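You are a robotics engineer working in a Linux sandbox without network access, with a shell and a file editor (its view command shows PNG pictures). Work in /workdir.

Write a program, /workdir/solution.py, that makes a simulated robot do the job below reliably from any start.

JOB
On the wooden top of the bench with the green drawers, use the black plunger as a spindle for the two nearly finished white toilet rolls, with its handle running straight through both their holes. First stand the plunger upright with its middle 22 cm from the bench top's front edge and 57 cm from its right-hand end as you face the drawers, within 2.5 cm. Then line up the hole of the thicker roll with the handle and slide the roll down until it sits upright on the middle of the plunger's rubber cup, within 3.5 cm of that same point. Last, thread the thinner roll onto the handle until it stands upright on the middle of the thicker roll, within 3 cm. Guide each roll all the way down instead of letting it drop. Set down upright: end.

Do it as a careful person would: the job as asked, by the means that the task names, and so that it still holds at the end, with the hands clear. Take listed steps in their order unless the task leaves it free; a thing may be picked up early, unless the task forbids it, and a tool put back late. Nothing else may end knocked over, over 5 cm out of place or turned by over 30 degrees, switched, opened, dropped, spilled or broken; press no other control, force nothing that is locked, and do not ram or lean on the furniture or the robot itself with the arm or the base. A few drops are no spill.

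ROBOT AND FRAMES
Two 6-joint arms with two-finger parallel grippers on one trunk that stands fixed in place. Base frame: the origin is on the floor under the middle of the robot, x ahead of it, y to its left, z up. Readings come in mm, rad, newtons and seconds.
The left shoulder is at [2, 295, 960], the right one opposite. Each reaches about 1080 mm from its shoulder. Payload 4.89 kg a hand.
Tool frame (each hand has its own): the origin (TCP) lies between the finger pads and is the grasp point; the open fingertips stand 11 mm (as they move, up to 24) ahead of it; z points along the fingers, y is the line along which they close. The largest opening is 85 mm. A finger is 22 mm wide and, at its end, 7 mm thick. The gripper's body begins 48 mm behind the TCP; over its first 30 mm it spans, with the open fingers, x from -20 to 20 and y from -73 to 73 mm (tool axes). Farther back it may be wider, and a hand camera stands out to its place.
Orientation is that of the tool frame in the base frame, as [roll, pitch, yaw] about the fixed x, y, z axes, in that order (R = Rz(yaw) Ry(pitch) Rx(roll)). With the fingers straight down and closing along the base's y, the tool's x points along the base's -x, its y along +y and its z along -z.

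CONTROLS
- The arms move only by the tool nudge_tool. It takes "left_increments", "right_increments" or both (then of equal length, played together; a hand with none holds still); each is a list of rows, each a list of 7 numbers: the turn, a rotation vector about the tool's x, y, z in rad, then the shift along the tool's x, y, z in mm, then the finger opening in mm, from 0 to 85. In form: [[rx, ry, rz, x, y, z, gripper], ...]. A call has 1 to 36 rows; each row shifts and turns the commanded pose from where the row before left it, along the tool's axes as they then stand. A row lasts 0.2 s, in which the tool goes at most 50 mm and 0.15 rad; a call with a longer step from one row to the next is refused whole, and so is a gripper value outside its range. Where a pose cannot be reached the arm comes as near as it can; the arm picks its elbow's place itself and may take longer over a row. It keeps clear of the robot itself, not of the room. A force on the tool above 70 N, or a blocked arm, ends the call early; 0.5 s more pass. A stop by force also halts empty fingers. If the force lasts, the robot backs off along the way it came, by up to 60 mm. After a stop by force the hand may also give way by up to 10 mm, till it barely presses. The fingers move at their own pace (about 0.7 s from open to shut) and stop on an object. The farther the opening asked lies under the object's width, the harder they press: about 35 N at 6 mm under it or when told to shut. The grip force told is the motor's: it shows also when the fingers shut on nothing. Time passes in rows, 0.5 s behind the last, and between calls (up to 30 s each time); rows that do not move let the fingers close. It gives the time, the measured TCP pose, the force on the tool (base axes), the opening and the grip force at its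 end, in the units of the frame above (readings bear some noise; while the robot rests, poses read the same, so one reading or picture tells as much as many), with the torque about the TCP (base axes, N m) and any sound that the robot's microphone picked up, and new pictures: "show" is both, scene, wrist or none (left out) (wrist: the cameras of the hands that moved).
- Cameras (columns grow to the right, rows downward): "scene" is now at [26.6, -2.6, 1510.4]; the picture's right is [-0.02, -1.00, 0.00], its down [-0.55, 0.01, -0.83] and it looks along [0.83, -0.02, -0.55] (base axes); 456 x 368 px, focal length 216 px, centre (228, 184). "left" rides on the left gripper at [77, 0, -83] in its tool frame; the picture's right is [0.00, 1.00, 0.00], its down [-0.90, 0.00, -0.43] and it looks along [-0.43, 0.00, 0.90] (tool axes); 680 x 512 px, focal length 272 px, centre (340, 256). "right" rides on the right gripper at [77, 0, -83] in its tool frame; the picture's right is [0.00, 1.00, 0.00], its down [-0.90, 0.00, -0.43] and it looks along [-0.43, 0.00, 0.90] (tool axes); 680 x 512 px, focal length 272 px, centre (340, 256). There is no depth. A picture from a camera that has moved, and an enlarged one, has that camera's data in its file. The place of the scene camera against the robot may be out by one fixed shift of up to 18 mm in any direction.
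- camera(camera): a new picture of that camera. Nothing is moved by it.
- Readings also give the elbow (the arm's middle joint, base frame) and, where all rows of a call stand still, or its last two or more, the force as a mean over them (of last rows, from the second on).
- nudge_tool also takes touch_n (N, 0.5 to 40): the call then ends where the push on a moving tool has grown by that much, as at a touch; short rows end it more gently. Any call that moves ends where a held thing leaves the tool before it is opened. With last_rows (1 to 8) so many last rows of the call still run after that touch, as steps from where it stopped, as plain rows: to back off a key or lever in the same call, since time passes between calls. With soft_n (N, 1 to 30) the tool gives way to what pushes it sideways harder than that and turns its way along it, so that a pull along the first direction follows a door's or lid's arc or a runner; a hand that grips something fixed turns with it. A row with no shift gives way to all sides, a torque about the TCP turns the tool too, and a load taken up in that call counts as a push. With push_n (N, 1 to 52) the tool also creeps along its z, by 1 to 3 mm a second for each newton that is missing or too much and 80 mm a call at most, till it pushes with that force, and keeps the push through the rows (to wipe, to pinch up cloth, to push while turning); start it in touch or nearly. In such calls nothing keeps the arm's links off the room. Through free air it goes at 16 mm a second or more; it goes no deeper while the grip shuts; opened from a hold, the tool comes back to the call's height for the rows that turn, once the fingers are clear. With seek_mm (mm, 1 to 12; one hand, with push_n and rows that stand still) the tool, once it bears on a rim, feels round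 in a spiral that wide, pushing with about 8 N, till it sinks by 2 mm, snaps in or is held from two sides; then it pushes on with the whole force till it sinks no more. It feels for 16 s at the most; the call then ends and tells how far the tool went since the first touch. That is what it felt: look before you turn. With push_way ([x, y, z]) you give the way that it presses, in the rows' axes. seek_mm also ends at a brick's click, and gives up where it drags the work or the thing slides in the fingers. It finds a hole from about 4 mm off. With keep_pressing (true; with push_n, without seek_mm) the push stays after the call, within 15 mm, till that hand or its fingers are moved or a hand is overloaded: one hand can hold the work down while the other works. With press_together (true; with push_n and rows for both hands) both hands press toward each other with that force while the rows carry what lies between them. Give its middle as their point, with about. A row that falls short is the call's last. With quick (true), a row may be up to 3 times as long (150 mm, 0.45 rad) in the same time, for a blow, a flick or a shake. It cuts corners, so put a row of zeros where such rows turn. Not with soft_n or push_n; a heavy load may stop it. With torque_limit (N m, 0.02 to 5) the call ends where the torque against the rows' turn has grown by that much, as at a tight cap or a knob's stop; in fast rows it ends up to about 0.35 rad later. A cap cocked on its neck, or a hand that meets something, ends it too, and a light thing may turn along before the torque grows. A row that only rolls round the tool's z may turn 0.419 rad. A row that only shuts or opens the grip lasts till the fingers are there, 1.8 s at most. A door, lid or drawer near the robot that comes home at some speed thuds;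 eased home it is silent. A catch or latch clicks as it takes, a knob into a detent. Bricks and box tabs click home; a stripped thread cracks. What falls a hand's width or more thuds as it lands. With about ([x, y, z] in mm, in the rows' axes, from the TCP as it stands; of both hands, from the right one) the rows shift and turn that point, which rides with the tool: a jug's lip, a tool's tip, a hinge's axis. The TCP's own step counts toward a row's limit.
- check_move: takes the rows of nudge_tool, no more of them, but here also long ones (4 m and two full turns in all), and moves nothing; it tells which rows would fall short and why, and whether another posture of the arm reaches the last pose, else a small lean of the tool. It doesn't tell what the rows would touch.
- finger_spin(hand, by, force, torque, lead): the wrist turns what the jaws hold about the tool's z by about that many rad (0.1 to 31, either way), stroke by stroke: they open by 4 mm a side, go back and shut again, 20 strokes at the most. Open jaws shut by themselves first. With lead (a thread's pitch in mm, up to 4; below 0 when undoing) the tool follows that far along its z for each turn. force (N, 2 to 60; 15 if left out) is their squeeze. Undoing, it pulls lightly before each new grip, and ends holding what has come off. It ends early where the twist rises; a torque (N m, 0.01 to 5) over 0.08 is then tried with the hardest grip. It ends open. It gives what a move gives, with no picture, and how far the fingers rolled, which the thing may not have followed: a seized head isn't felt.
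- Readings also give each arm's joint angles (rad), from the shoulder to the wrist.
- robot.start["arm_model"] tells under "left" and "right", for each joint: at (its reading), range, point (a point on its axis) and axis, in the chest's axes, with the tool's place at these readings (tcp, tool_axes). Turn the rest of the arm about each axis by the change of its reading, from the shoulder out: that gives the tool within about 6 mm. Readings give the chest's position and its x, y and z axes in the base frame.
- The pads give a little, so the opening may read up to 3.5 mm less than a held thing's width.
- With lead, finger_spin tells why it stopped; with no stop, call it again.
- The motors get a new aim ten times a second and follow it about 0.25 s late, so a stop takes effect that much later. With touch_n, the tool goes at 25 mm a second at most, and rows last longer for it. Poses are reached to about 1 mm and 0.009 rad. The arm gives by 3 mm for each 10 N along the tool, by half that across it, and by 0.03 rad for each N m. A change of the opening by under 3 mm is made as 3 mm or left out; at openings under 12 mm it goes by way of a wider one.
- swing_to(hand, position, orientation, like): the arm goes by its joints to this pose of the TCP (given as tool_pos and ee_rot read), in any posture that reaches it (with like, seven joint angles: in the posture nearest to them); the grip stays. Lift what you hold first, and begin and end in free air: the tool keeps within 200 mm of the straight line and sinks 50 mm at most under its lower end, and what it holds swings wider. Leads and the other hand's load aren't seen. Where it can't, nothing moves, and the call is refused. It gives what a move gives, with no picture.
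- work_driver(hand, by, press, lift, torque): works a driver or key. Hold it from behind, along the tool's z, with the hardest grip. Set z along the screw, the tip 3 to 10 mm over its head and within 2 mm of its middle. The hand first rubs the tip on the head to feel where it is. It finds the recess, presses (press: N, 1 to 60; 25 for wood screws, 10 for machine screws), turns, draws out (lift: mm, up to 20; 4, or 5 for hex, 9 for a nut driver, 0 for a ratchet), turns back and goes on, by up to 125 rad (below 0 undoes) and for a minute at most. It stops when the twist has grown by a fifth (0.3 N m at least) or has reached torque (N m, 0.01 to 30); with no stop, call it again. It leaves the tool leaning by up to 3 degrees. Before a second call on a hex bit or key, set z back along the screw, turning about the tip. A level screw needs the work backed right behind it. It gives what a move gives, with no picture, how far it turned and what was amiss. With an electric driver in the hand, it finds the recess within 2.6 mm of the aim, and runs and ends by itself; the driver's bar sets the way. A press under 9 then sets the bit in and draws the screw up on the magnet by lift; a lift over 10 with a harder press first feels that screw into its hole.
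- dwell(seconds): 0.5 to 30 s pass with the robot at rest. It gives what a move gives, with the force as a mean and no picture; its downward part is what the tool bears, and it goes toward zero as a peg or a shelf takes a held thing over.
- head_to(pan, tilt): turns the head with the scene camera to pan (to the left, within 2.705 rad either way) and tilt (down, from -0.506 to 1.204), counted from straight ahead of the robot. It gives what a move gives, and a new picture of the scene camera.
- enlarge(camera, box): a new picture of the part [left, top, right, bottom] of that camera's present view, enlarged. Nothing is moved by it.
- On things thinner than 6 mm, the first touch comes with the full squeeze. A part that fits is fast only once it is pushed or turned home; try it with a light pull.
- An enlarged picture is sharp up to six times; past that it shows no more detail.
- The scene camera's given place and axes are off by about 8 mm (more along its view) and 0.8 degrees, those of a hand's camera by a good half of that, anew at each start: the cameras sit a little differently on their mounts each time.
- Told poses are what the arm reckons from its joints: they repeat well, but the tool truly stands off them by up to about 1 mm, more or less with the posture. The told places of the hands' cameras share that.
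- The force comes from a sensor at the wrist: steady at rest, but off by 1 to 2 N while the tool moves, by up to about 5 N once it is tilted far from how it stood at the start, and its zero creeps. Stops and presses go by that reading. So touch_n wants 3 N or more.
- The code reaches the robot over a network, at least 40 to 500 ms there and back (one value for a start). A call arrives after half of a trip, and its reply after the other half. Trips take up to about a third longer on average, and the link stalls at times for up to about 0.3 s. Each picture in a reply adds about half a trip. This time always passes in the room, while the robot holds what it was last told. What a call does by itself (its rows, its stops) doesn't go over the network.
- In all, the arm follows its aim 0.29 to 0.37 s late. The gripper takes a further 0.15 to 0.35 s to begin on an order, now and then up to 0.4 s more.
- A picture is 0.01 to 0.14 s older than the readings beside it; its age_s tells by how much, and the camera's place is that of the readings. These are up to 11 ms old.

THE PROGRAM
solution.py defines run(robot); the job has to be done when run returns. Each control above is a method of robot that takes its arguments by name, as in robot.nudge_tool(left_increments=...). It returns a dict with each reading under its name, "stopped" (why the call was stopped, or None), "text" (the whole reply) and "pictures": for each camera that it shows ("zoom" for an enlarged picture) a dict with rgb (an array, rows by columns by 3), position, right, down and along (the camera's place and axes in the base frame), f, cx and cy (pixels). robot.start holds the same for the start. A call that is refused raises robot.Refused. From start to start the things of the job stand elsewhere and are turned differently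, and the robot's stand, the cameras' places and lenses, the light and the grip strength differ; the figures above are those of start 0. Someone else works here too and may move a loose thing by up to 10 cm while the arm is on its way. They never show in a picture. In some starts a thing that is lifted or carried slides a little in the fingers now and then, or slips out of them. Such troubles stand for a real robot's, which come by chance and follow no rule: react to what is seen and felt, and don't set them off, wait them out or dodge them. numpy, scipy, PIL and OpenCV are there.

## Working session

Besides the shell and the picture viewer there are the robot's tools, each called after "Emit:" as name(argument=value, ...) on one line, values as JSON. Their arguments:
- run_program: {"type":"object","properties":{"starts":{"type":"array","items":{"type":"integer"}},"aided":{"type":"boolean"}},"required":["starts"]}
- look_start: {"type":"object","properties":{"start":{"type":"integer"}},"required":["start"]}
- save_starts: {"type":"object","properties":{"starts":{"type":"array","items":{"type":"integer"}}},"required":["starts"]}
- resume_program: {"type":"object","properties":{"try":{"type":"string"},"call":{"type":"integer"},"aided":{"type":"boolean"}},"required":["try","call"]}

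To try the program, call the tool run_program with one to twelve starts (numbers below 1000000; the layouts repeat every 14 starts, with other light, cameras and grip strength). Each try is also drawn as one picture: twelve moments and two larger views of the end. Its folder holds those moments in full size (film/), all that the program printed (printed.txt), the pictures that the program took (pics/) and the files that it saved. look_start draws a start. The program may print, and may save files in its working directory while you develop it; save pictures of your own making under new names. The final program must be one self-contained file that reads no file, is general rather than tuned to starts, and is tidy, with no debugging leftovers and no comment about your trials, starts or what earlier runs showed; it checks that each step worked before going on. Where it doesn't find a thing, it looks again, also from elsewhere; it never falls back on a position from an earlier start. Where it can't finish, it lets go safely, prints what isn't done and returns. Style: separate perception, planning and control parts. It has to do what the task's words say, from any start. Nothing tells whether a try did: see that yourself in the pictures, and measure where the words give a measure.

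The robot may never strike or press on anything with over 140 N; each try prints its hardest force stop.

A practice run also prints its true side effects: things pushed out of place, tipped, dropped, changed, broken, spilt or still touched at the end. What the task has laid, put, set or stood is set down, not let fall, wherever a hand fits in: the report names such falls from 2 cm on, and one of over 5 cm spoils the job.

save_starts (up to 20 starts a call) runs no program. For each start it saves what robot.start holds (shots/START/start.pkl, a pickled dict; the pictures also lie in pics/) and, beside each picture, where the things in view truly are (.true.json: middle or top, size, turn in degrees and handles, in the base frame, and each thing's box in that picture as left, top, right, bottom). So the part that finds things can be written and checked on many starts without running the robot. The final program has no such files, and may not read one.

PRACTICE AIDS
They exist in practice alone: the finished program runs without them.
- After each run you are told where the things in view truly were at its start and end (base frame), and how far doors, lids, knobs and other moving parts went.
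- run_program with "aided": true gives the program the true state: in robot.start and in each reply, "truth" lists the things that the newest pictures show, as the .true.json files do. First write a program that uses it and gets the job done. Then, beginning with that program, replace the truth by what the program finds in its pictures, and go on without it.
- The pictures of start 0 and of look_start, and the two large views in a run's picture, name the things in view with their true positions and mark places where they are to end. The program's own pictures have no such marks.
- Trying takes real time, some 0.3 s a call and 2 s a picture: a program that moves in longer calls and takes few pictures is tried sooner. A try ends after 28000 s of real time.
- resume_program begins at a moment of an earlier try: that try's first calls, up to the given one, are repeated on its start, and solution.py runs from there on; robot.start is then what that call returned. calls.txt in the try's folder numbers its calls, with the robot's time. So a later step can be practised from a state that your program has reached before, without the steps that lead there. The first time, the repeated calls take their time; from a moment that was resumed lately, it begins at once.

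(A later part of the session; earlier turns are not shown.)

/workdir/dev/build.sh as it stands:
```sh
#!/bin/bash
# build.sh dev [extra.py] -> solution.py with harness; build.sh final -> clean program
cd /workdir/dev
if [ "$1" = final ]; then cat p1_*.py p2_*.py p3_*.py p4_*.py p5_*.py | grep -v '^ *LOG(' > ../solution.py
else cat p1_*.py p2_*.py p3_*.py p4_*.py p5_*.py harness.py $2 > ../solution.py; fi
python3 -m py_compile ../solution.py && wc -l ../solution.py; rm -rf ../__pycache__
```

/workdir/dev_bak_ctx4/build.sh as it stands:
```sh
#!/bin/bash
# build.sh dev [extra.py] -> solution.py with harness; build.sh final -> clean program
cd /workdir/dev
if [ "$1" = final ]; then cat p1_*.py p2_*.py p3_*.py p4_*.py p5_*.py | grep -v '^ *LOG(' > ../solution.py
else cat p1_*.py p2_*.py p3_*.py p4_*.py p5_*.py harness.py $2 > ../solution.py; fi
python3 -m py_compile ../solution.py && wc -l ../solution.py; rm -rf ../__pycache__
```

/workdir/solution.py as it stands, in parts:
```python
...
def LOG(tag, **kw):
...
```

```bash
cd /workdir; for s in 300 108 3 4; do grep -A8 "FORCED SLIDE" runs/031_start$s/log.txt | grep "held" | cut -c1-140; done; sed -n '/Threading the thicker/,/Threading the thinner/p' runs/031_start108/log.txt | grep "held\|touch" | cut -c1-170; cd dev; ./build.sh final; cp ../solution.py solution_v3.py; grep -c "LOG\|pickle\|open(\|truth" ../solution.py; grep -c '.\{101,\}' ../solution.py
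```

```text
[84s #37] held plunger [ 752.3  126.  1074.3] lean 0.1 ERR [ 0.3  0.  -0.7] tilt 0 {'match': 0.63}
[69s #37] held plunger [ 755.   230.3 1077. ] lean 1.1 ERR [1.  0.3 1. ] tilt 1 {'match': 0.62}
[69s #39] held plunger [ 738.3  196.7 1076.8] lean 0.9 ERR [-0.7 -0.3  0.8] tilt 1 {'match': 0.69}
[69s #38] held plunger [ 812.7  115.6 1081.2] lean 1.0 ERR [-1.3 -1.4  5.2] tilt 1 {'match': 0.72}
[169s #81] held thicker roll [ 796.4   95.9 1370.6] lean 0.3 ERR [ 1.4 -0.1 -0.4] tilt 1 {'match': 0.5}
[172s #84] held thicker roll [ 802.5   91.  1370. ] lean 1.4 ERR [ 0.5  0.  -1. ] tilt 1 {'match': 0.5}
[178s #85]     right rows 19 -> [ 804.   92. 1324.] gap 51.3 12.9N f [-0.9, -0.9, 0.9] touch 
[178s #87] held thicker roll [ 802.5   91.4 1298.6] lean 0.7 ERR [ 1.5 -0.6 -0.4] tilt 1 {'match': 0.52}
[181s #90] held thicker roll [ 801.    89.7 1158.3] lean 0.4 ERR [ 0.  -1.3 -0.7] tilt 1 {'match': 0.46}
[184s #93] held thicker roll [ 801.5   92.2 1159. ] lean 1.2 ERR [ 0.5 -0.8 -1. ] tilt 1 {'match': 0.48}
[188s #96] held thicker roll [ 803.9   92.9 1062.8] lean 2.3 ERR [ 1.9 -1.1 -2.2] tilt 1 {'match': 0.48}
[190s #99] held thicker roll [ 799.4   92.  1064.7] lean 2.0 ERR [ 0.4 -1.  -0.3] tilt 2 {'match': 0.5}
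[192s #102] held thicker roll [ 803.    91.5 1062.6] lean 1.2 ERR [ 2.  -1.5 -2.4] tilt 1 {'match': 0.5}
[199s #103]     right rows 23 -> [ 803.   93. 1049.] gap 51.3 13.0N f [-0.9, -1.5, 0.9] touch stopped in row 23 (right hand): the force on the tool changed by as mu
[199s #105] held thicker roll [ 801.5   92.7 1023.9] lean 0.4 ERR [ 1.5 -0.3 -1.1] tilt 1 {'match': 0.52}
1742 ../solution.py
0
0
```

Emit:
run_program(starts=[400,401,402,403,404,405,406,407,408,409,410,411])

```text
start 400: the program ran to its end; ended at 317 s after 149 calls; force stops 0; side effects: none; picture: runs/032_start400/film.png
truly, at the start (base frame, mm): plunger middle [780.0, 190.0, 1075.0], turned 180.0 degrees; care bench top [919.0, 600.0, 860.0], turned -90.0 degrees; toilet roll middle [856.0, -283.0, 909.0], turned -68.0 degrees; roll end middle [746.0, -63.0, 910.0], turned -91.0 degrees
truly, at the end (base frame, mm): plunger middle [848.0, 2.0, 1075.0], turned 165.0 degrees; care bench top [919.0, 600.0, 860.0], turned -90.0 degrees; toilet roll middle [845.0, 2.0, 1025.0], turned -7.0 degrees; roll end middle [850.0, 4.0, 1124.0], turned -92.0 degrees
truly, parts that move: sanitiser box start button slides from 0 (shut) to 3 (open) mm: -0 at the start, -0 to -0 on the way, -0 at the end; face steamer switch slides from 0 (shut) to 16 (open) mm: 0 at the start, 0 to 0 on the way, 0 at the end; sanitiser box lid turns from 0 (shut) to 105 (open) degrees: -0 at the start, -0 to -0 on the way, -0 at the end; water alarm cover turns from 0 (shut) to 110 (open) degrees: -0 at the start, -0 to -0 on the way, -0 at the end; water alarm test button slides from 0 (shut) to 3 (open) mm: -0 at the start, -0 to -0 on the way, -0 at the end; curling wand switch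 slides from 0 (shut) to 26 (open) mm: 0 at the start, 0 to 0 on the way, 0 at the end; battery tester test button slides from 0 (shut) to 3 (open) mm: -0 at the start, -0 to -0 on the way, -0 at the end; gifts drawer slides from 0 (shut) to 350 (open) mm: 0 at the start, 0 to 0 on the way, 0 at the end
Standing the plunger on its spot.
Threading the thicker roll.
Threading the thinner roll.
Done: the plunger stands 4 mm from its spot, with both rolls on it.

start 401: the program ran to its end; ended at 276 s after 150 calls; force stops 0; side effects: none; picture: runs/032_start401/film.png
truly, at the start (base frame, mm): plunger middle [730.0, 240.0, 1075.0], turned 180.0 degrees; care bench top [869.0, 650.0, 860.0], turned -90.0 degrees; toilet roll middle [651.0, -247.0, 909.0], turned 91.0 degrees; roll end middle [668.0, -1.0, 910.0], turned -43.0 degrees
truly, at the end (base frame, mm): plunger middle [801.0, 48.0, 1075.0], turned 165.0 degrees; care bench top [869.0, 650.0, 860.0], turned -90.0 degrees; toilet roll middle [799.0, 48.0, 1025.0], turned 124.0 degrees; roll end middle [800.0, 47.0, 1124.0], turned -26.0 degrees
truly, parts that move: sanitiser box start button slides from 0 (shut) to 3 (open) mm: -0 at the start, -0 to -0 on the way, -0 at the end; face steamer switch slides from 0 (shut) to 16 (open) mm: 0 at the start, 0 to 0 on the way, 0 at the end; sanitiser box lid turns from 0 (shut) to 105 (open) degrees: -0 at the start, -0 to -0 on the way, -0 at the end; water alarm cover turns from 0 (shut) to 110 (open) degrees: -0 at the start, -0 to -0 on the way, -0 at the end; water alarm test button slides from 0 (shut) to 3 (open) mm: -0 at the start, -0 to -0 on the way, -0 at the end; curling wand switch slides from 0 (shut) to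 26 (open) mm: 0 at the start, 0 to 0 on the way, 0 at the end; battery tester test button slides from 0 (shut) to 3 (open) mm: -0 at the start, -0 to -0 on the way, -0 at the end; gifts drawer slides from 0 (shut) to 350 (open) mm: 0 at the start, 0 to 0 on the way, 0 at the end
Standing the plunger on its spot.
Threading the thicker roll.
Threading the thinner roll.
Done: the plunger stands 1 mm from its spot, with both rolls on it.

start 402: the program ran to its end; ended at 440 s after 222 calls; force stops 0; side effects: none; picture: runs/032_start402/film.png
truly, at the start (base frame, mm): plunger middle [730.0, 290.0, 1075.0], turned 180.0 degrees; care bench top [869.0, 700.0, 860.0], turned -90.0 degrees; toilet roll middle [634.0, -250.0, 909.0], turned -90.0 degrees; roll end middle [680.0, 50.0, 910.0], turned 180.0 degrees
truly, at the end (base frame, mm): plunger middle [802.0, 99.0, 1075.0], turned 165.0 degrees; care bench top [869.0, 700.0, 860.0], turned -90.0 degrees; toilet roll middle [801.0, 100.0, 1025.0], turned -65.0 degrees; roll end middle [801.0, 99.0, 1124.0], turned 46.0 degrees
truly, parts that move: sanitiser box start button slides from 0 (shut) to 3 (open) mm: -0 at the start, -0 to -0 on the way, -0 at the end; face steamer switch slides from 0 (shut) to 16 (open) mm: 0 at the start, 0 to 0 on the way, 0 at the end; sanitiser box lid turns from 0 (shut) to 105 (open) degrees: -0 at the start, -0 to -0 on the way, -0 at the end; water alarm cover turns from 0 (shut) to 110 (open) degrees: -0 at the start, -0 to -0 on the way, -0 at the end; water alarm test button slides from 0 (shut) to 3 (open) mm: -0 at the start, -0 to -0 on the way, -0 at the end; curling wand switch slides from 0 (shut) to 26 (open) mm: 0 at the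 start, 0 to 0 on the way, 0 at the end; battery tester test button slides from 0 (shut) to 3 (open) mm: -0 at the start, -0 to -0 on the way, -0 at the end; gifts drawer slides from 0 (shut) to 350 (open) mm: 0 at the start, 0 to 0 on the way, 0 at the end
Standing the plunger on its spot.
Threading the thicker roll.
Threading the thinner roll.
Setback: the thinner roll has slipped out of the fingers.
Threading the thinner roll.
Setback: the thinner roll has slipped out of the fingers.
Threading the thinner roll.
Done: the plunger stands 2 mm from its spot, with both rolls on it.

start 403: the program ran to its end; ended at 329 s after 147 calls; force stops 0; side effects: none; picture: runs/032_start403/film.png
truly, at the start (base frame, mm): plunger middle [782.0, 171.0, 1075.0], turned -68.0 degrees; care bench top [919.0, 600.0, 860.0], turned -90.0 degrees; toilet roll middle [721.0, -214.0, 909.0], turned -110.0 degrees; roll end middle [730.0, -50.0, 910.0], turned 180.0 degrees
truly, at the end (base frame, mm): plunger middle [848.0, -2.0, 1075.0], turned -68.0 degrees; care bench top [919.0, 600.0, 860.0], turned -90.0 degrees; toilet roll middle [848.0, -1.0, 1025.0], turned -94.0 degrees; roll end middle [847.0, -3.0, 1124.0], turned 180.0 degrees
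truly, parts that move: sanitiser box start button slides from 0 (shut) to 3 (open) mm: -0 at the start, -0 to -0 on the way, -0 at the end; face steamer switch slides from 0 (shut) to 16 (open) mm: 0 at the start, 0 to 0 on the way, 0 at the end; sanitiser box lid turns from 0 (shut) to 105 (open) degrees: -0 at the start, -0 to -0 on the way, -0 at the end; water alarm cover turns from 0 (shut) to 110 (open) degrees: -0 at the start, -0 to -0 on the way, -0 at the end; water alarm test button slides from 0 (shut) to 3 (open) mm: -0 at the start, -0 to -0 on the way, -0 at the end; curling wand switch slides from 0 (shut) to 26 (open) mm: 0 at the start, 0 to 0 on the way, 0 at the end; battery tester test button slides from 0 (shut) to 3 (open) mm: -0 at the start, -0 to -0 on the way, -0 at the end; gifts drawer slides from 0 (shut) to 350 (open) mm: 0 at the start, 0 to 0 on the way, 0 at the end
Standing the plunger on its spot.
Threading the thicker roll.
Threading the thinner roll.
Done: the plunger stands 1 mm from its spot, with both rolls on it.

start 404: the program ran to its end; ended at 354 s after 170 calls; force stops 0; side effects: none; picture: runs/032_start404/film.png
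truly, at the start (base frame, mm): plunger middle [730.0, 140.0, 1075.0], turned 180.0 degrees; care bench top [869.0, 550.0, 860.0], turned -90.0 degrees; toilet roll middle [664.0, -281.0, 909.0], turned -92.0 degrees; roll end middle [674.0, -91.0, 910.0], turned 61.0 degrees; battery middle [760.0, 340.0, 885.0], turned 180.0 degrees; battery middle [760.0, 390.0, 885.0], turned 180.0 degrees
truly, at the end (base frame, mm): plunger middle [801.0, -54.0, 1075.0], turned 165.0 degrees; care bench top [869.0, 550.0, 860.0], turned -90.0 degrees; toilet roll middle [802.0, -50.0, 1025.0], turned -29.0 degrees; roll end middle [801.0, -53.0, 1124.0], turned 61.0 degrees; water jug middle [760.0, -430.0, 925.0], turned -90.0 degrees; face steamer switch middle [965.0, -460.0, 875.0], slid to 0.0 (shut 0.0, open 16.0); face steamer middle [1030.0, -420.0, 955.0], turned -90.0 degrees
truly, parts that move: sanitiser box start button slides from 0 (shut) to 3 (open) mm: -0 at the start, -0 to -0 on the way, -0 at the end; face steamer switch slides from 0 (shut) to 16 (open) mm: 0 at the start, 0 to 0 on the way, 0 at the end; curling wand switch slides from 0 (shut) to 26 (open) mm: 0 at the start, 0 to 0 on the way, 0 at the end; sanitiser box lid turns from 0 (shut) to 105 (open) degrees: -0 at the start, -0 to -0 on the way, -0 at the end; water alarm cover turns from 0 (shut) to 110 (open) degrees: -0 at the start, -0 to -0 on the way, -0 at the end; water alarm test button slides from 0 (shut) to 3 (open) mm: -0 at the start, -0 to -0 on the way, -0 at the end; battery tester test button slides from 0 (shut) to 3 (open) mm: -0 at the start, -0 to -0 on the way, -0 at the end; battery tester cover turns from 0 (shut) to 110 (open) degrees: -0 at the start, -0 to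 -0 on the way, -0 at the end
Standing the plunger on its spot.
Threading the thicker roll.
Setback: the thicker roll is no longer where it was.
Threading the thicker roll.
Threading the thinner roll.
Done: the plunger stands 3 mm from its spot, with both rolls on it.

start 405: the program ran to its end; ended at 360 s after 183 calls; force stops 0; side effects: none; picture: runs/032_start405/film.png
truly, at the start (base frame, mm): plunger middle [716.0, 176.0, 1075.0], turned -85.0 degrees; care bench top [869.0, 600.0, 860.0], turned -90.0 degrees; toilet roll middle [835.0, -263.0, 909.0], turned -9.0 degrees; roll end middle [680.0, -50.0, 910.0], turned 180.0 degrees
truly, at the end (base frame, mm): plunger middle [796.0, -4.0, 1075.0], turned -101.0 degrees; care bench top [869.0, 600.0, 860.0], turned -90.0 degrees; toilet roll middle [793.0, -5.0, 1025.0], turned 56.0 degrees; roll end middle [793.0, -5.0, 1124.0], turned 166.0 degrees
truly, parts that move: sanitiser box start button slides from 0 (shut) to 3 (open) mm: -0 at the start, -0 to -0 on the way, -0 at the end; face steamer switch slides from 0 (shut) to 16 (open) mm: 0 at the start, 0 to 0 on the way, 0 at the end; sanitiser box lid turns from 0 (shut) to 105 (open) degrees: -0 at the start, -0 to -0 on the way, -0 at the end; water alarm cover turns from 0 (shut) to 110 (open) degrees: -0 at the start, -0 to -0 on the way, -0 at the end; water alarm test button slides from 0 (shut) to 3 (open) mm: -0 at the start, -0 to -0 on the way, -0 at the end; battery tester test button slides from 0 (shut) to 3 (open) mm: -0 at the start, -0 to -0 on the way, -0 at the end; curling wand switch slides from 0 (shut) to 26 (open) mm: 0 at the start, 0 to 0 on the way, 0 at the end; gifts drawer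 slides from 0 (shut) to 350 (open) mm: 0 at the start, 0 to 0 on the way, 0 at the end
Standing the plunger on its spot.
Threading the thicker roll.
Threading the thinner roll.
Setback: the thinner roll has slipped out of the fingers.
Threading the thinner roll.
Done: the plunger stands 4 mm from its spot, with both rolls on it.

start 406: the program ran to its end; ended at 322 s after 144 calls; force stops 0; side effects: none; picture: runs/032_start406/film.png
truly, at the start (base frame, mm): plunger middle [721.0, 256.0, 1075.0], turned 92.0 degrees; care bench top [869.0, 600.0, 860.0], turned -90.0 degrees; toilet roll middle [706.0, -263.0, 909.0], turned 135.0 degrees; roll end middle [664.0, -40.0, 910.0], turned 138.0 degrees
truly, at the end (base frame, mm): plunger middle [803.0, 1.0, 1075.0], turned 62.0 degrees; care bench top [869.0, 600.0, 860.0], turned -90.0 degrees; toilet roll middle [804.0, 1.0, 1025.0], turned 151.0 degrees; roll end middle [805.0, 2.0, 1124.0], turned 138.0 degrees
truly, parts that move: sanitiser box start button slides from 0 (shut) to 3 (open) mm: -0 at the start, -0 to -0 on the way, -0 at the end; face steamer switch slides from 0 (shut) to 16 (open) mm: 0 at the start, 0 to 0 on the way, 0 at the end; curling wand switch slides from 0 (shut) to 26 (open) mm: 0 at the start, 0 to 0 on the way, 0 at the end; sanitiser box lid turns from 0 (shut) to 105 (open) degrees: -0 at the start, -0 to -0 on the way, -0 at the end; water alarm cover turns from 0 (shut) to 110 (open) degrees: -0 at the start, -0 to -0 on the way, -0 at the end; water alarm test button slides from 0 (shut) to 3 (open) mm: -0 at the start, -0 to -0 on the way, -0 at the end; battery tester test button slides from 0 (shut) to 3 (open) mm: -0 at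 the start, -0 to -0 on the way, -0 at the end; battery tester cover turns from 0 (shut) to 110 (open) degrees: -0 at the start, -0 to -0 on the way, -0 at the end
Standing the plunger on its spot.
Threading the thicker roll.
Threading the thinner roll.
Done: the plunger stands 5 mm from its spot, with both rolls on it.

start 407: the program ran to its end; ended at 306 s after 155 calls; force stops 0; side effects: none; picture: runs/032_start407/film.png
truly, at the start (base frame, mm): plunger middle [718.0, 189.0, 1075.0], turned 84.0 degrees; care bench top [869.0, 600.0, 860.0], turned -90.0 degrees; toilet roll middle [625.0, -212.0, 909.0], turned -32.0 degrees; roll end middle [662.0, -45.0, 910.0], turned -42.0 degrees
truly, at the end (base frame, mm): plunger middle [800.0, -1.0, 1075.0], turned 69.0 degrees; care bench top [869.0, 600.0, 860.0], turned -90.0 degrees; toilet roll middle [798.0, 0.0, 1025.0], turned -21.0 degrees; roll end middle [800.0, -1.0, 1124.0], turned -41.0 degrees
truly, parts that move: sanitiser box start button slides from 0 (shut) to 3 (open) mm: -0 at the start, -0 to -0 on the way, -0 at the end; face steamer switch slides from 0 (shut) to 16 (open) mm: 0 at the start, 0 to 0 on the way, 0 at the end; sanitiser box lid turns from 0 (shut) to 105 (open) degrees: -0 at the start, -0 to -0 on the way, -0 at the end; water alarm cover turns from 0 (shut) to 110 (open) degrees: -0 at the start, -0 to -0 on the way, -0 at the end; water alarm test button slides from 0 (shut) to 3 (open) mm: -0 at the start, -0 to -0 on the way, -0 at the end; battery tester test button slides from 0 (shut) to 3 (open) mm: -0 at the start, -0 to -0 on the way, -0 at the end; battery tester cover turns from 0 (shut) to 110 (open) degrees: -0 at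 the start, -0 to -0 on the way, -0 at the end; curling wand switch slides from 0 (shut) to 26 (open) mm: 0 at the start, 0 to 0 on the way, 0 at the end
Standing the plunger on its spot.
Threading the thicker roll.
Threading the thinner roll.
Done: the plunger stands 1 mm from its spot, with both rolls on it.

start 408: the program ran to its end; ended at 347 s after 181 calls; force stops 0; side effects: none; picture: runs/032_start408/film.png
truly, at the start (base frame, mm): plunger middle [730.0, 190.0, 1075.0], turned 180.0 degrees; care bench top [869.0, 600.0, 860.0], turned -90.0 degrees; toilet roll middle [649.0, -306.0, 909.0], turned -63.0 degrees; roll end middle [683.0, -39.0, 910.0], turned -68.0 degrees; battery middle [760.0, 390.0, 885.0], turned 180.0 degrees
truly, at the end (base frame, mm): plunger middle [799.0, -5.0, 1075.0], turned 174.0 degrees; care bench top [869.0, 600.0, 860.0], turned -90.0 degrees; toilet roll middle [800.0, -3.0, 1025.0], turned -31.0 degrees; roll end middle [801.0, -5.0, 1124.0], turned -64.0 degrees
truly, parts that move: sanitiser box start button slides from 0 (shut) to 3 (open) mm: -0 at the start, -0 to -0 on the way, -0 at the end; face steamer switch slides from 0 (shut) to 16 (open) mm: 0 at the start, 0 to 0 on the way, 0 at the end; curling wand switch slides from 0 (shut) to 26 (open) mm: 0 at the start, 0 to 0 on the way, 0 at the end; sanitiser box lid turns from 0 (shut) to 105 (open) degrees: -0 at the start, -0 to -0 on the way, -0 at the end; water alarm cover turns from 0 (shut) to 110 (open) degrees: -0 at the start, -0 to -0 on the way, -0 at the end; water alarm test button slides from 0 (shut) to 3 (open) mm: -0 at the start, -0 to -0 on the way, -0 at the end; battery tester test button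 slides from 0 (shut) to 3 (open) mm: -0 at the start, -0 to -0 on the way, -0 at the end; battery tester cover turns from 0 (shut) to 110 (open) degrees: -0 at the start, -0 to -0 on the way, -0 at the end
Standing the plunger on its spot.
The plunger has slid down in the fingers.
Threading the thicker roll.
Setback: the thicker roll is no longer where it was.
Threading the thicker roll.
Threading the thinner roll.
Done: the plunger stands 2 mm from its spot, with both rolls on it.

start 409: the program ran to its end; ended at 310 s after 144 calls; force stops 0; side effects: none; picture: runs/032_start409/film.png
truly, at the start (base frame, mm): plunger middle [718.0, 286.0, 1075.0], turned -2.0 degrees; care bench top [869.0, 600.0, 860.0], turned -90.0 degrees; toilet roll middle [691.0, -190.0, 909.0], turned -107.0 degrees; roll end middle [668.0, -68.0, 910.0], turned -131.0 degrees
truly, at the end (base frame, mm): plunger middle [798.0, -1.0, 1075.0], turned -31.0 degrees; care bench top [869.0, 600.0, 860.0], turned -90.0 degrees; toilet roll middle [801.0, 0.0, 1025.0], turned -107.0 degrees; roll end middle [799.0, -1.0, 1124.0], turned -131.0 degrees
truly, parts that move: sanitiser box start button slides from 0 (shut) to 3 (open) mm: -0 at the start, -0 to -0 on the way, -0 at the end; face steamer switch slides from 0 (shut) to 16 (open) mm: 0 at the start, 0 to 0 on the way, 0 at the end; curling wand switch slides from 0 (shut) to 26 (open) mm: 0 at the start, 0 to 0 on the way, 0 at the end; sanitiser box lid turns from 0 (shut) to 105 (open) degrees: -0 at the start, -0 to -0 on the way, -0 at the end; water alarm cover turns from 0 (shut) to 110 (open) degrees: -0 at the start, -0 to -0 on the way, -0 at the end; water alarm test button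 slides from 0 (shut) to 3 (open) mm: -0 at the start, -0 to -0 on the way, -0 at the end; battery tester test button slides from 0 (shut) to 3 (open) mm: -0 at the start, -0 to -0 on the way, -0 at the end; battery tester cover turns from 0 (shut) to 110 (open) degrees: -0 at the start, -0 to -0 on the way, -0 at the end
Standing the plunger on its spot.
Threading the thicker roll.
Threading the thinner roll.
Done: the plunger stands 2 mm from its spot, with both rolls on it.

start 410: the program ran to its end; ended at 306 s after 158 calls; force stops 0; side effects: none; picture: runs/032_start410/film.png
truly, at the start (base frame, mm): plunger middle [796.0, 177.0, 1075.0], turned 21.0 degrees; care bench top [919.0, 600.0, 860.0], turned -90.0 degrees; toilet roll middle [746.0, -252.0, 909.0], turned -45.0 degrees; roll end middle [730.0, -50.0, 910.0], turned -180.0 degrees
truly, at the end (base frame, mm): plunger middle [852.0, -1.0, 1075.0], turned 21.0 degrees; care bench top [919.0, 600.0, 860.0], turned -90.0 degrees; toilet roll middle [852.0, 1.0, 1025.0], turned -30.0 degrees; roll end middle [851.0, -2.0, 1124.0], turned -180.0 degrees
truly, parts that move: sanitiser box start button slides from 0 (shut) to 3 (open) mm: -0 at the start, -0 to -0 on the way, -0 at the end; face steamer switch slides from 0 (shut) to 16 (open) mm: 0 at the start, 0 to 0 on the way, 0 at the end; sanitiser box lid turns from 0 (shut) to 105 (open) degrees: -0 at the start, -0 to -0 on the way, -0 at the end; water alarm cover turns from 0 (shut) to 110 (open) degrees: -0 at the start, -0 to -0 on the way, -0 at the end; water alarm test button slides from 0 (shut) to 3 (open) mm: -0 at the start, -0 to -0 on the way, -0 at the end; battery tester test button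 slides from 0 (shut) to 3 (open) mm: -0 at the start, -0 to -0 on the way, -0 at the end; curling wand switch slides from 0 (shut) to 26 (open) mm: 0 at the start, 0 to 0 on the way, 0 at the end; battery tester cover turns from 0 (shut) to 110 (open) degrees: -0 at the start, -0 to -0 on the way, -0 at the end
Standing the plunger on its spot.
Threading the thicker roll.
Threading the thinner roll.
Done: the plunger stands 4 mm from its spot, with both rolls on it.

start 411: the program ran to its end; ended at 361 s after 177 calls; force stops 0; side effects: none; picture: runs/032_start411/film.png
truly, at the start (base frame, mm): plunger middle [718.0, 287.0, 1075.0], turned -91.0 degrees; care bench top [869.0, 650.0, 860.0], turned -90.0 degrees; toilet roll middle [852.0, -282.0, 909.0], turned 93.0 degrees; roll end middle [680.0, 0.0, 910.0], turned 180.0 degrees
truly, at the end (base frame, mm): plunger middle [801.0, 48.0, 1075.0], turned -105.0 degrees; care bench top [869.0, 650.0, 860.0], turned -90.0 degrees; toilet roll middle [801.0, 48.0, 1025.0], turned 95.0 degrees; roll end middle [802.0, 46.0, 1124.0], turned -166.0 degrees
truly, parts that move: sanitiser box start button slides from 0 (shut) to 3 (open) mm: -0 at the start, -0 to -0 on the way, -0 at the end; face steamer switch slides from 0 (shut) to 16 (open) mm: 0 at the start, 0 to 0 on the way, 0 at the end; curling wand switch slides from 0 (shut) to 26 (open) mm: 0 at the start, 0 to 0 on the way, 0 at the end; sanitiser box lid turns from 0 (shut) to 105 (open) degrees: -0 at the start, -0 to -0 on the way, -0 at the end; water alarm cover turns from 0 (shut) to 110 (open) degrees: -0 at the start, -0 to -0 on the way, -0 at the end; water alarm test button slides from 0 (shut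) to 3 (open) mm: -0 at the start, -0 to -0 on the way, -0 at the end; battery tester test button slides from 0 (shut) to 3 (open) mm: -0 at the start, -0 to -0 on the way, -0 at the end; battery tester cover turns from 0 (shut) to 110 (open) degrees: -0 at the start, -0 to -0 on the way, -0 at the end
Standing the plunger on its spot.
Standing the thicker roll on a free spot.
Threading the thicker roll.
Threading the thinner roll.
Done: the plunger stands 2 mm from its spot, with both rolls on it.
```

```bash
cd /workdir; cmp solution.py dev/solution_v3.py && echo same; python -m py_compile solution.py && echo compiles; grep -nE "truth|open\(|pickle|imwrite|np\.save|np\.load" solution.py; ls -d runs/032_*; ls runs/032_start402; for s in 402 404 405 408 411; do echo "== $s"; cat runs/032_start$s/printed.txt; done
```

```text
same
compiles
runs/032_start400
runs/032_start401
runs/032_start402
runs/032_start403
runs/032_start404
runs/032_start405
runs/032_start406
runs/032_start407
runs/032_start408
runs/032_start409
runs/032_start410
runs/032_start411
calls.txt
film
film.png
pics
printed.txt
solution.py
== 402
Standing the plunger on its spot.
Threading the thicker roll.
Threading the thinner roll.
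Setback: the thinner roll has slipped out of the fingers.
Threading the thinner roll.
Setback: the thinner roll has slipped out of the fingers.
Threading the thinner roll.
Done: the plunger stands 2 mm from its spot, with both rolls on it.
== 404
Standing the plunger on its spot.
Threading the thicker roll.
Setback: the thicker roll is no longer where it was.
Threading the thicker roll.
Threading the thinner roll.
Done: the plunger stands 3 mm from its spot, with both rolls on it.
== 405
Standing the plunger on its spot.
Threading the thicker roll.
Threading the thinner roll.
Setback: the thinner roll has slipped out of the fingers.
Threading the thinner roll.
Done: the plunger stands 4 mm from its spot, with both rolls on it.
== 408
Standing the plunger on its spot.
The plunger has slid down in the fingers.
Threading the thicker roll.
Setback: the thicker roll is no longer where it was.
Threading the thicker roll.
Threading the thinner roll.
Done: the plunger stands 2 mm from its spot, with both rolls on it.
== 411
Standing the plunger on its spot.
Standing the thicker roll on a free spot.
Threading the thicker roll.
Threading the thinner roll.
Done: the plunger stands 2 mm from its spot, with both rolls on it.
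```

View /workdir/runs/032_start402/film.png

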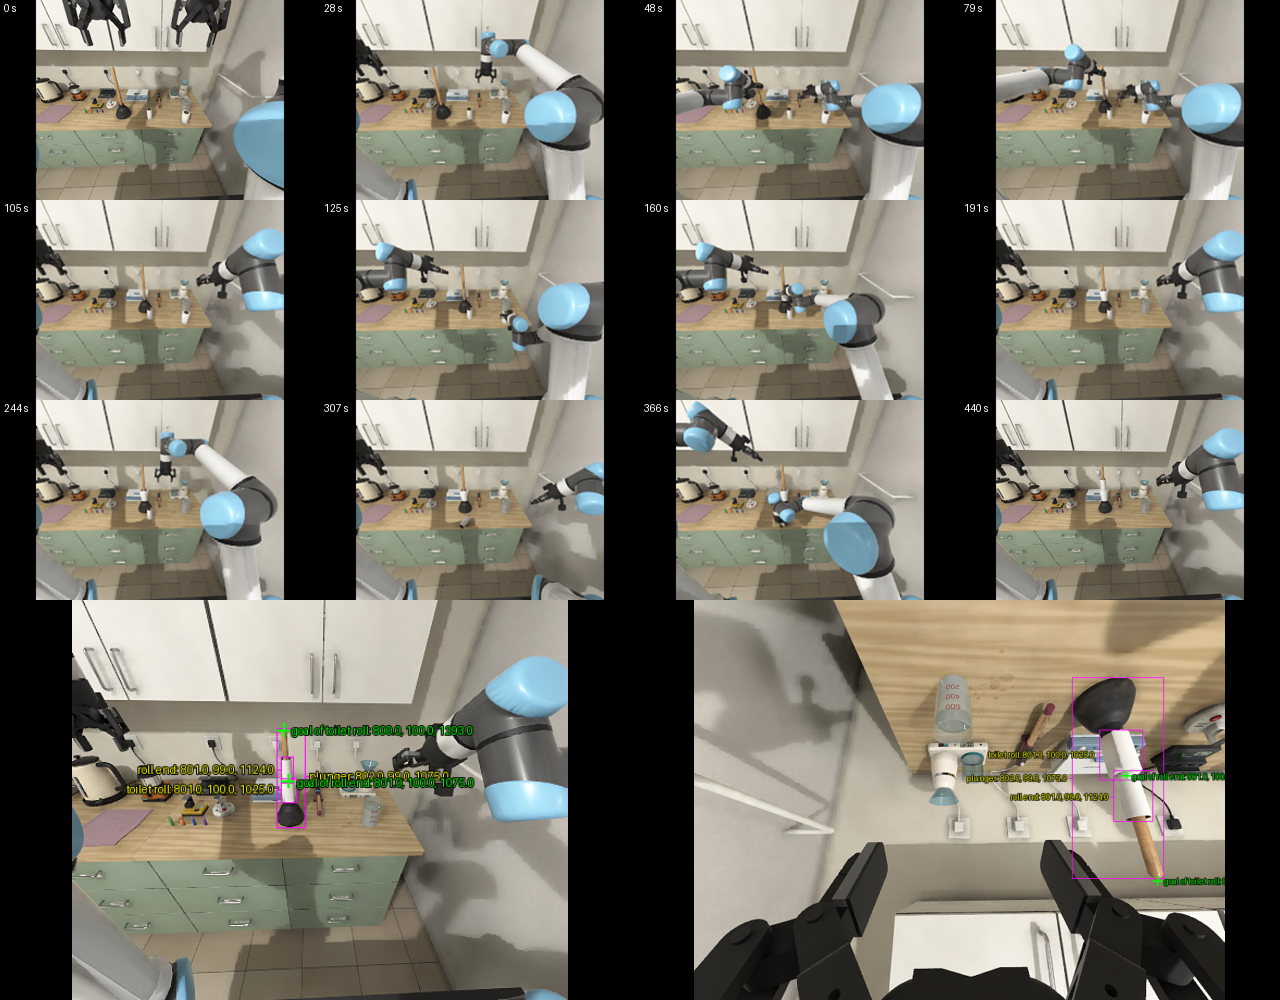

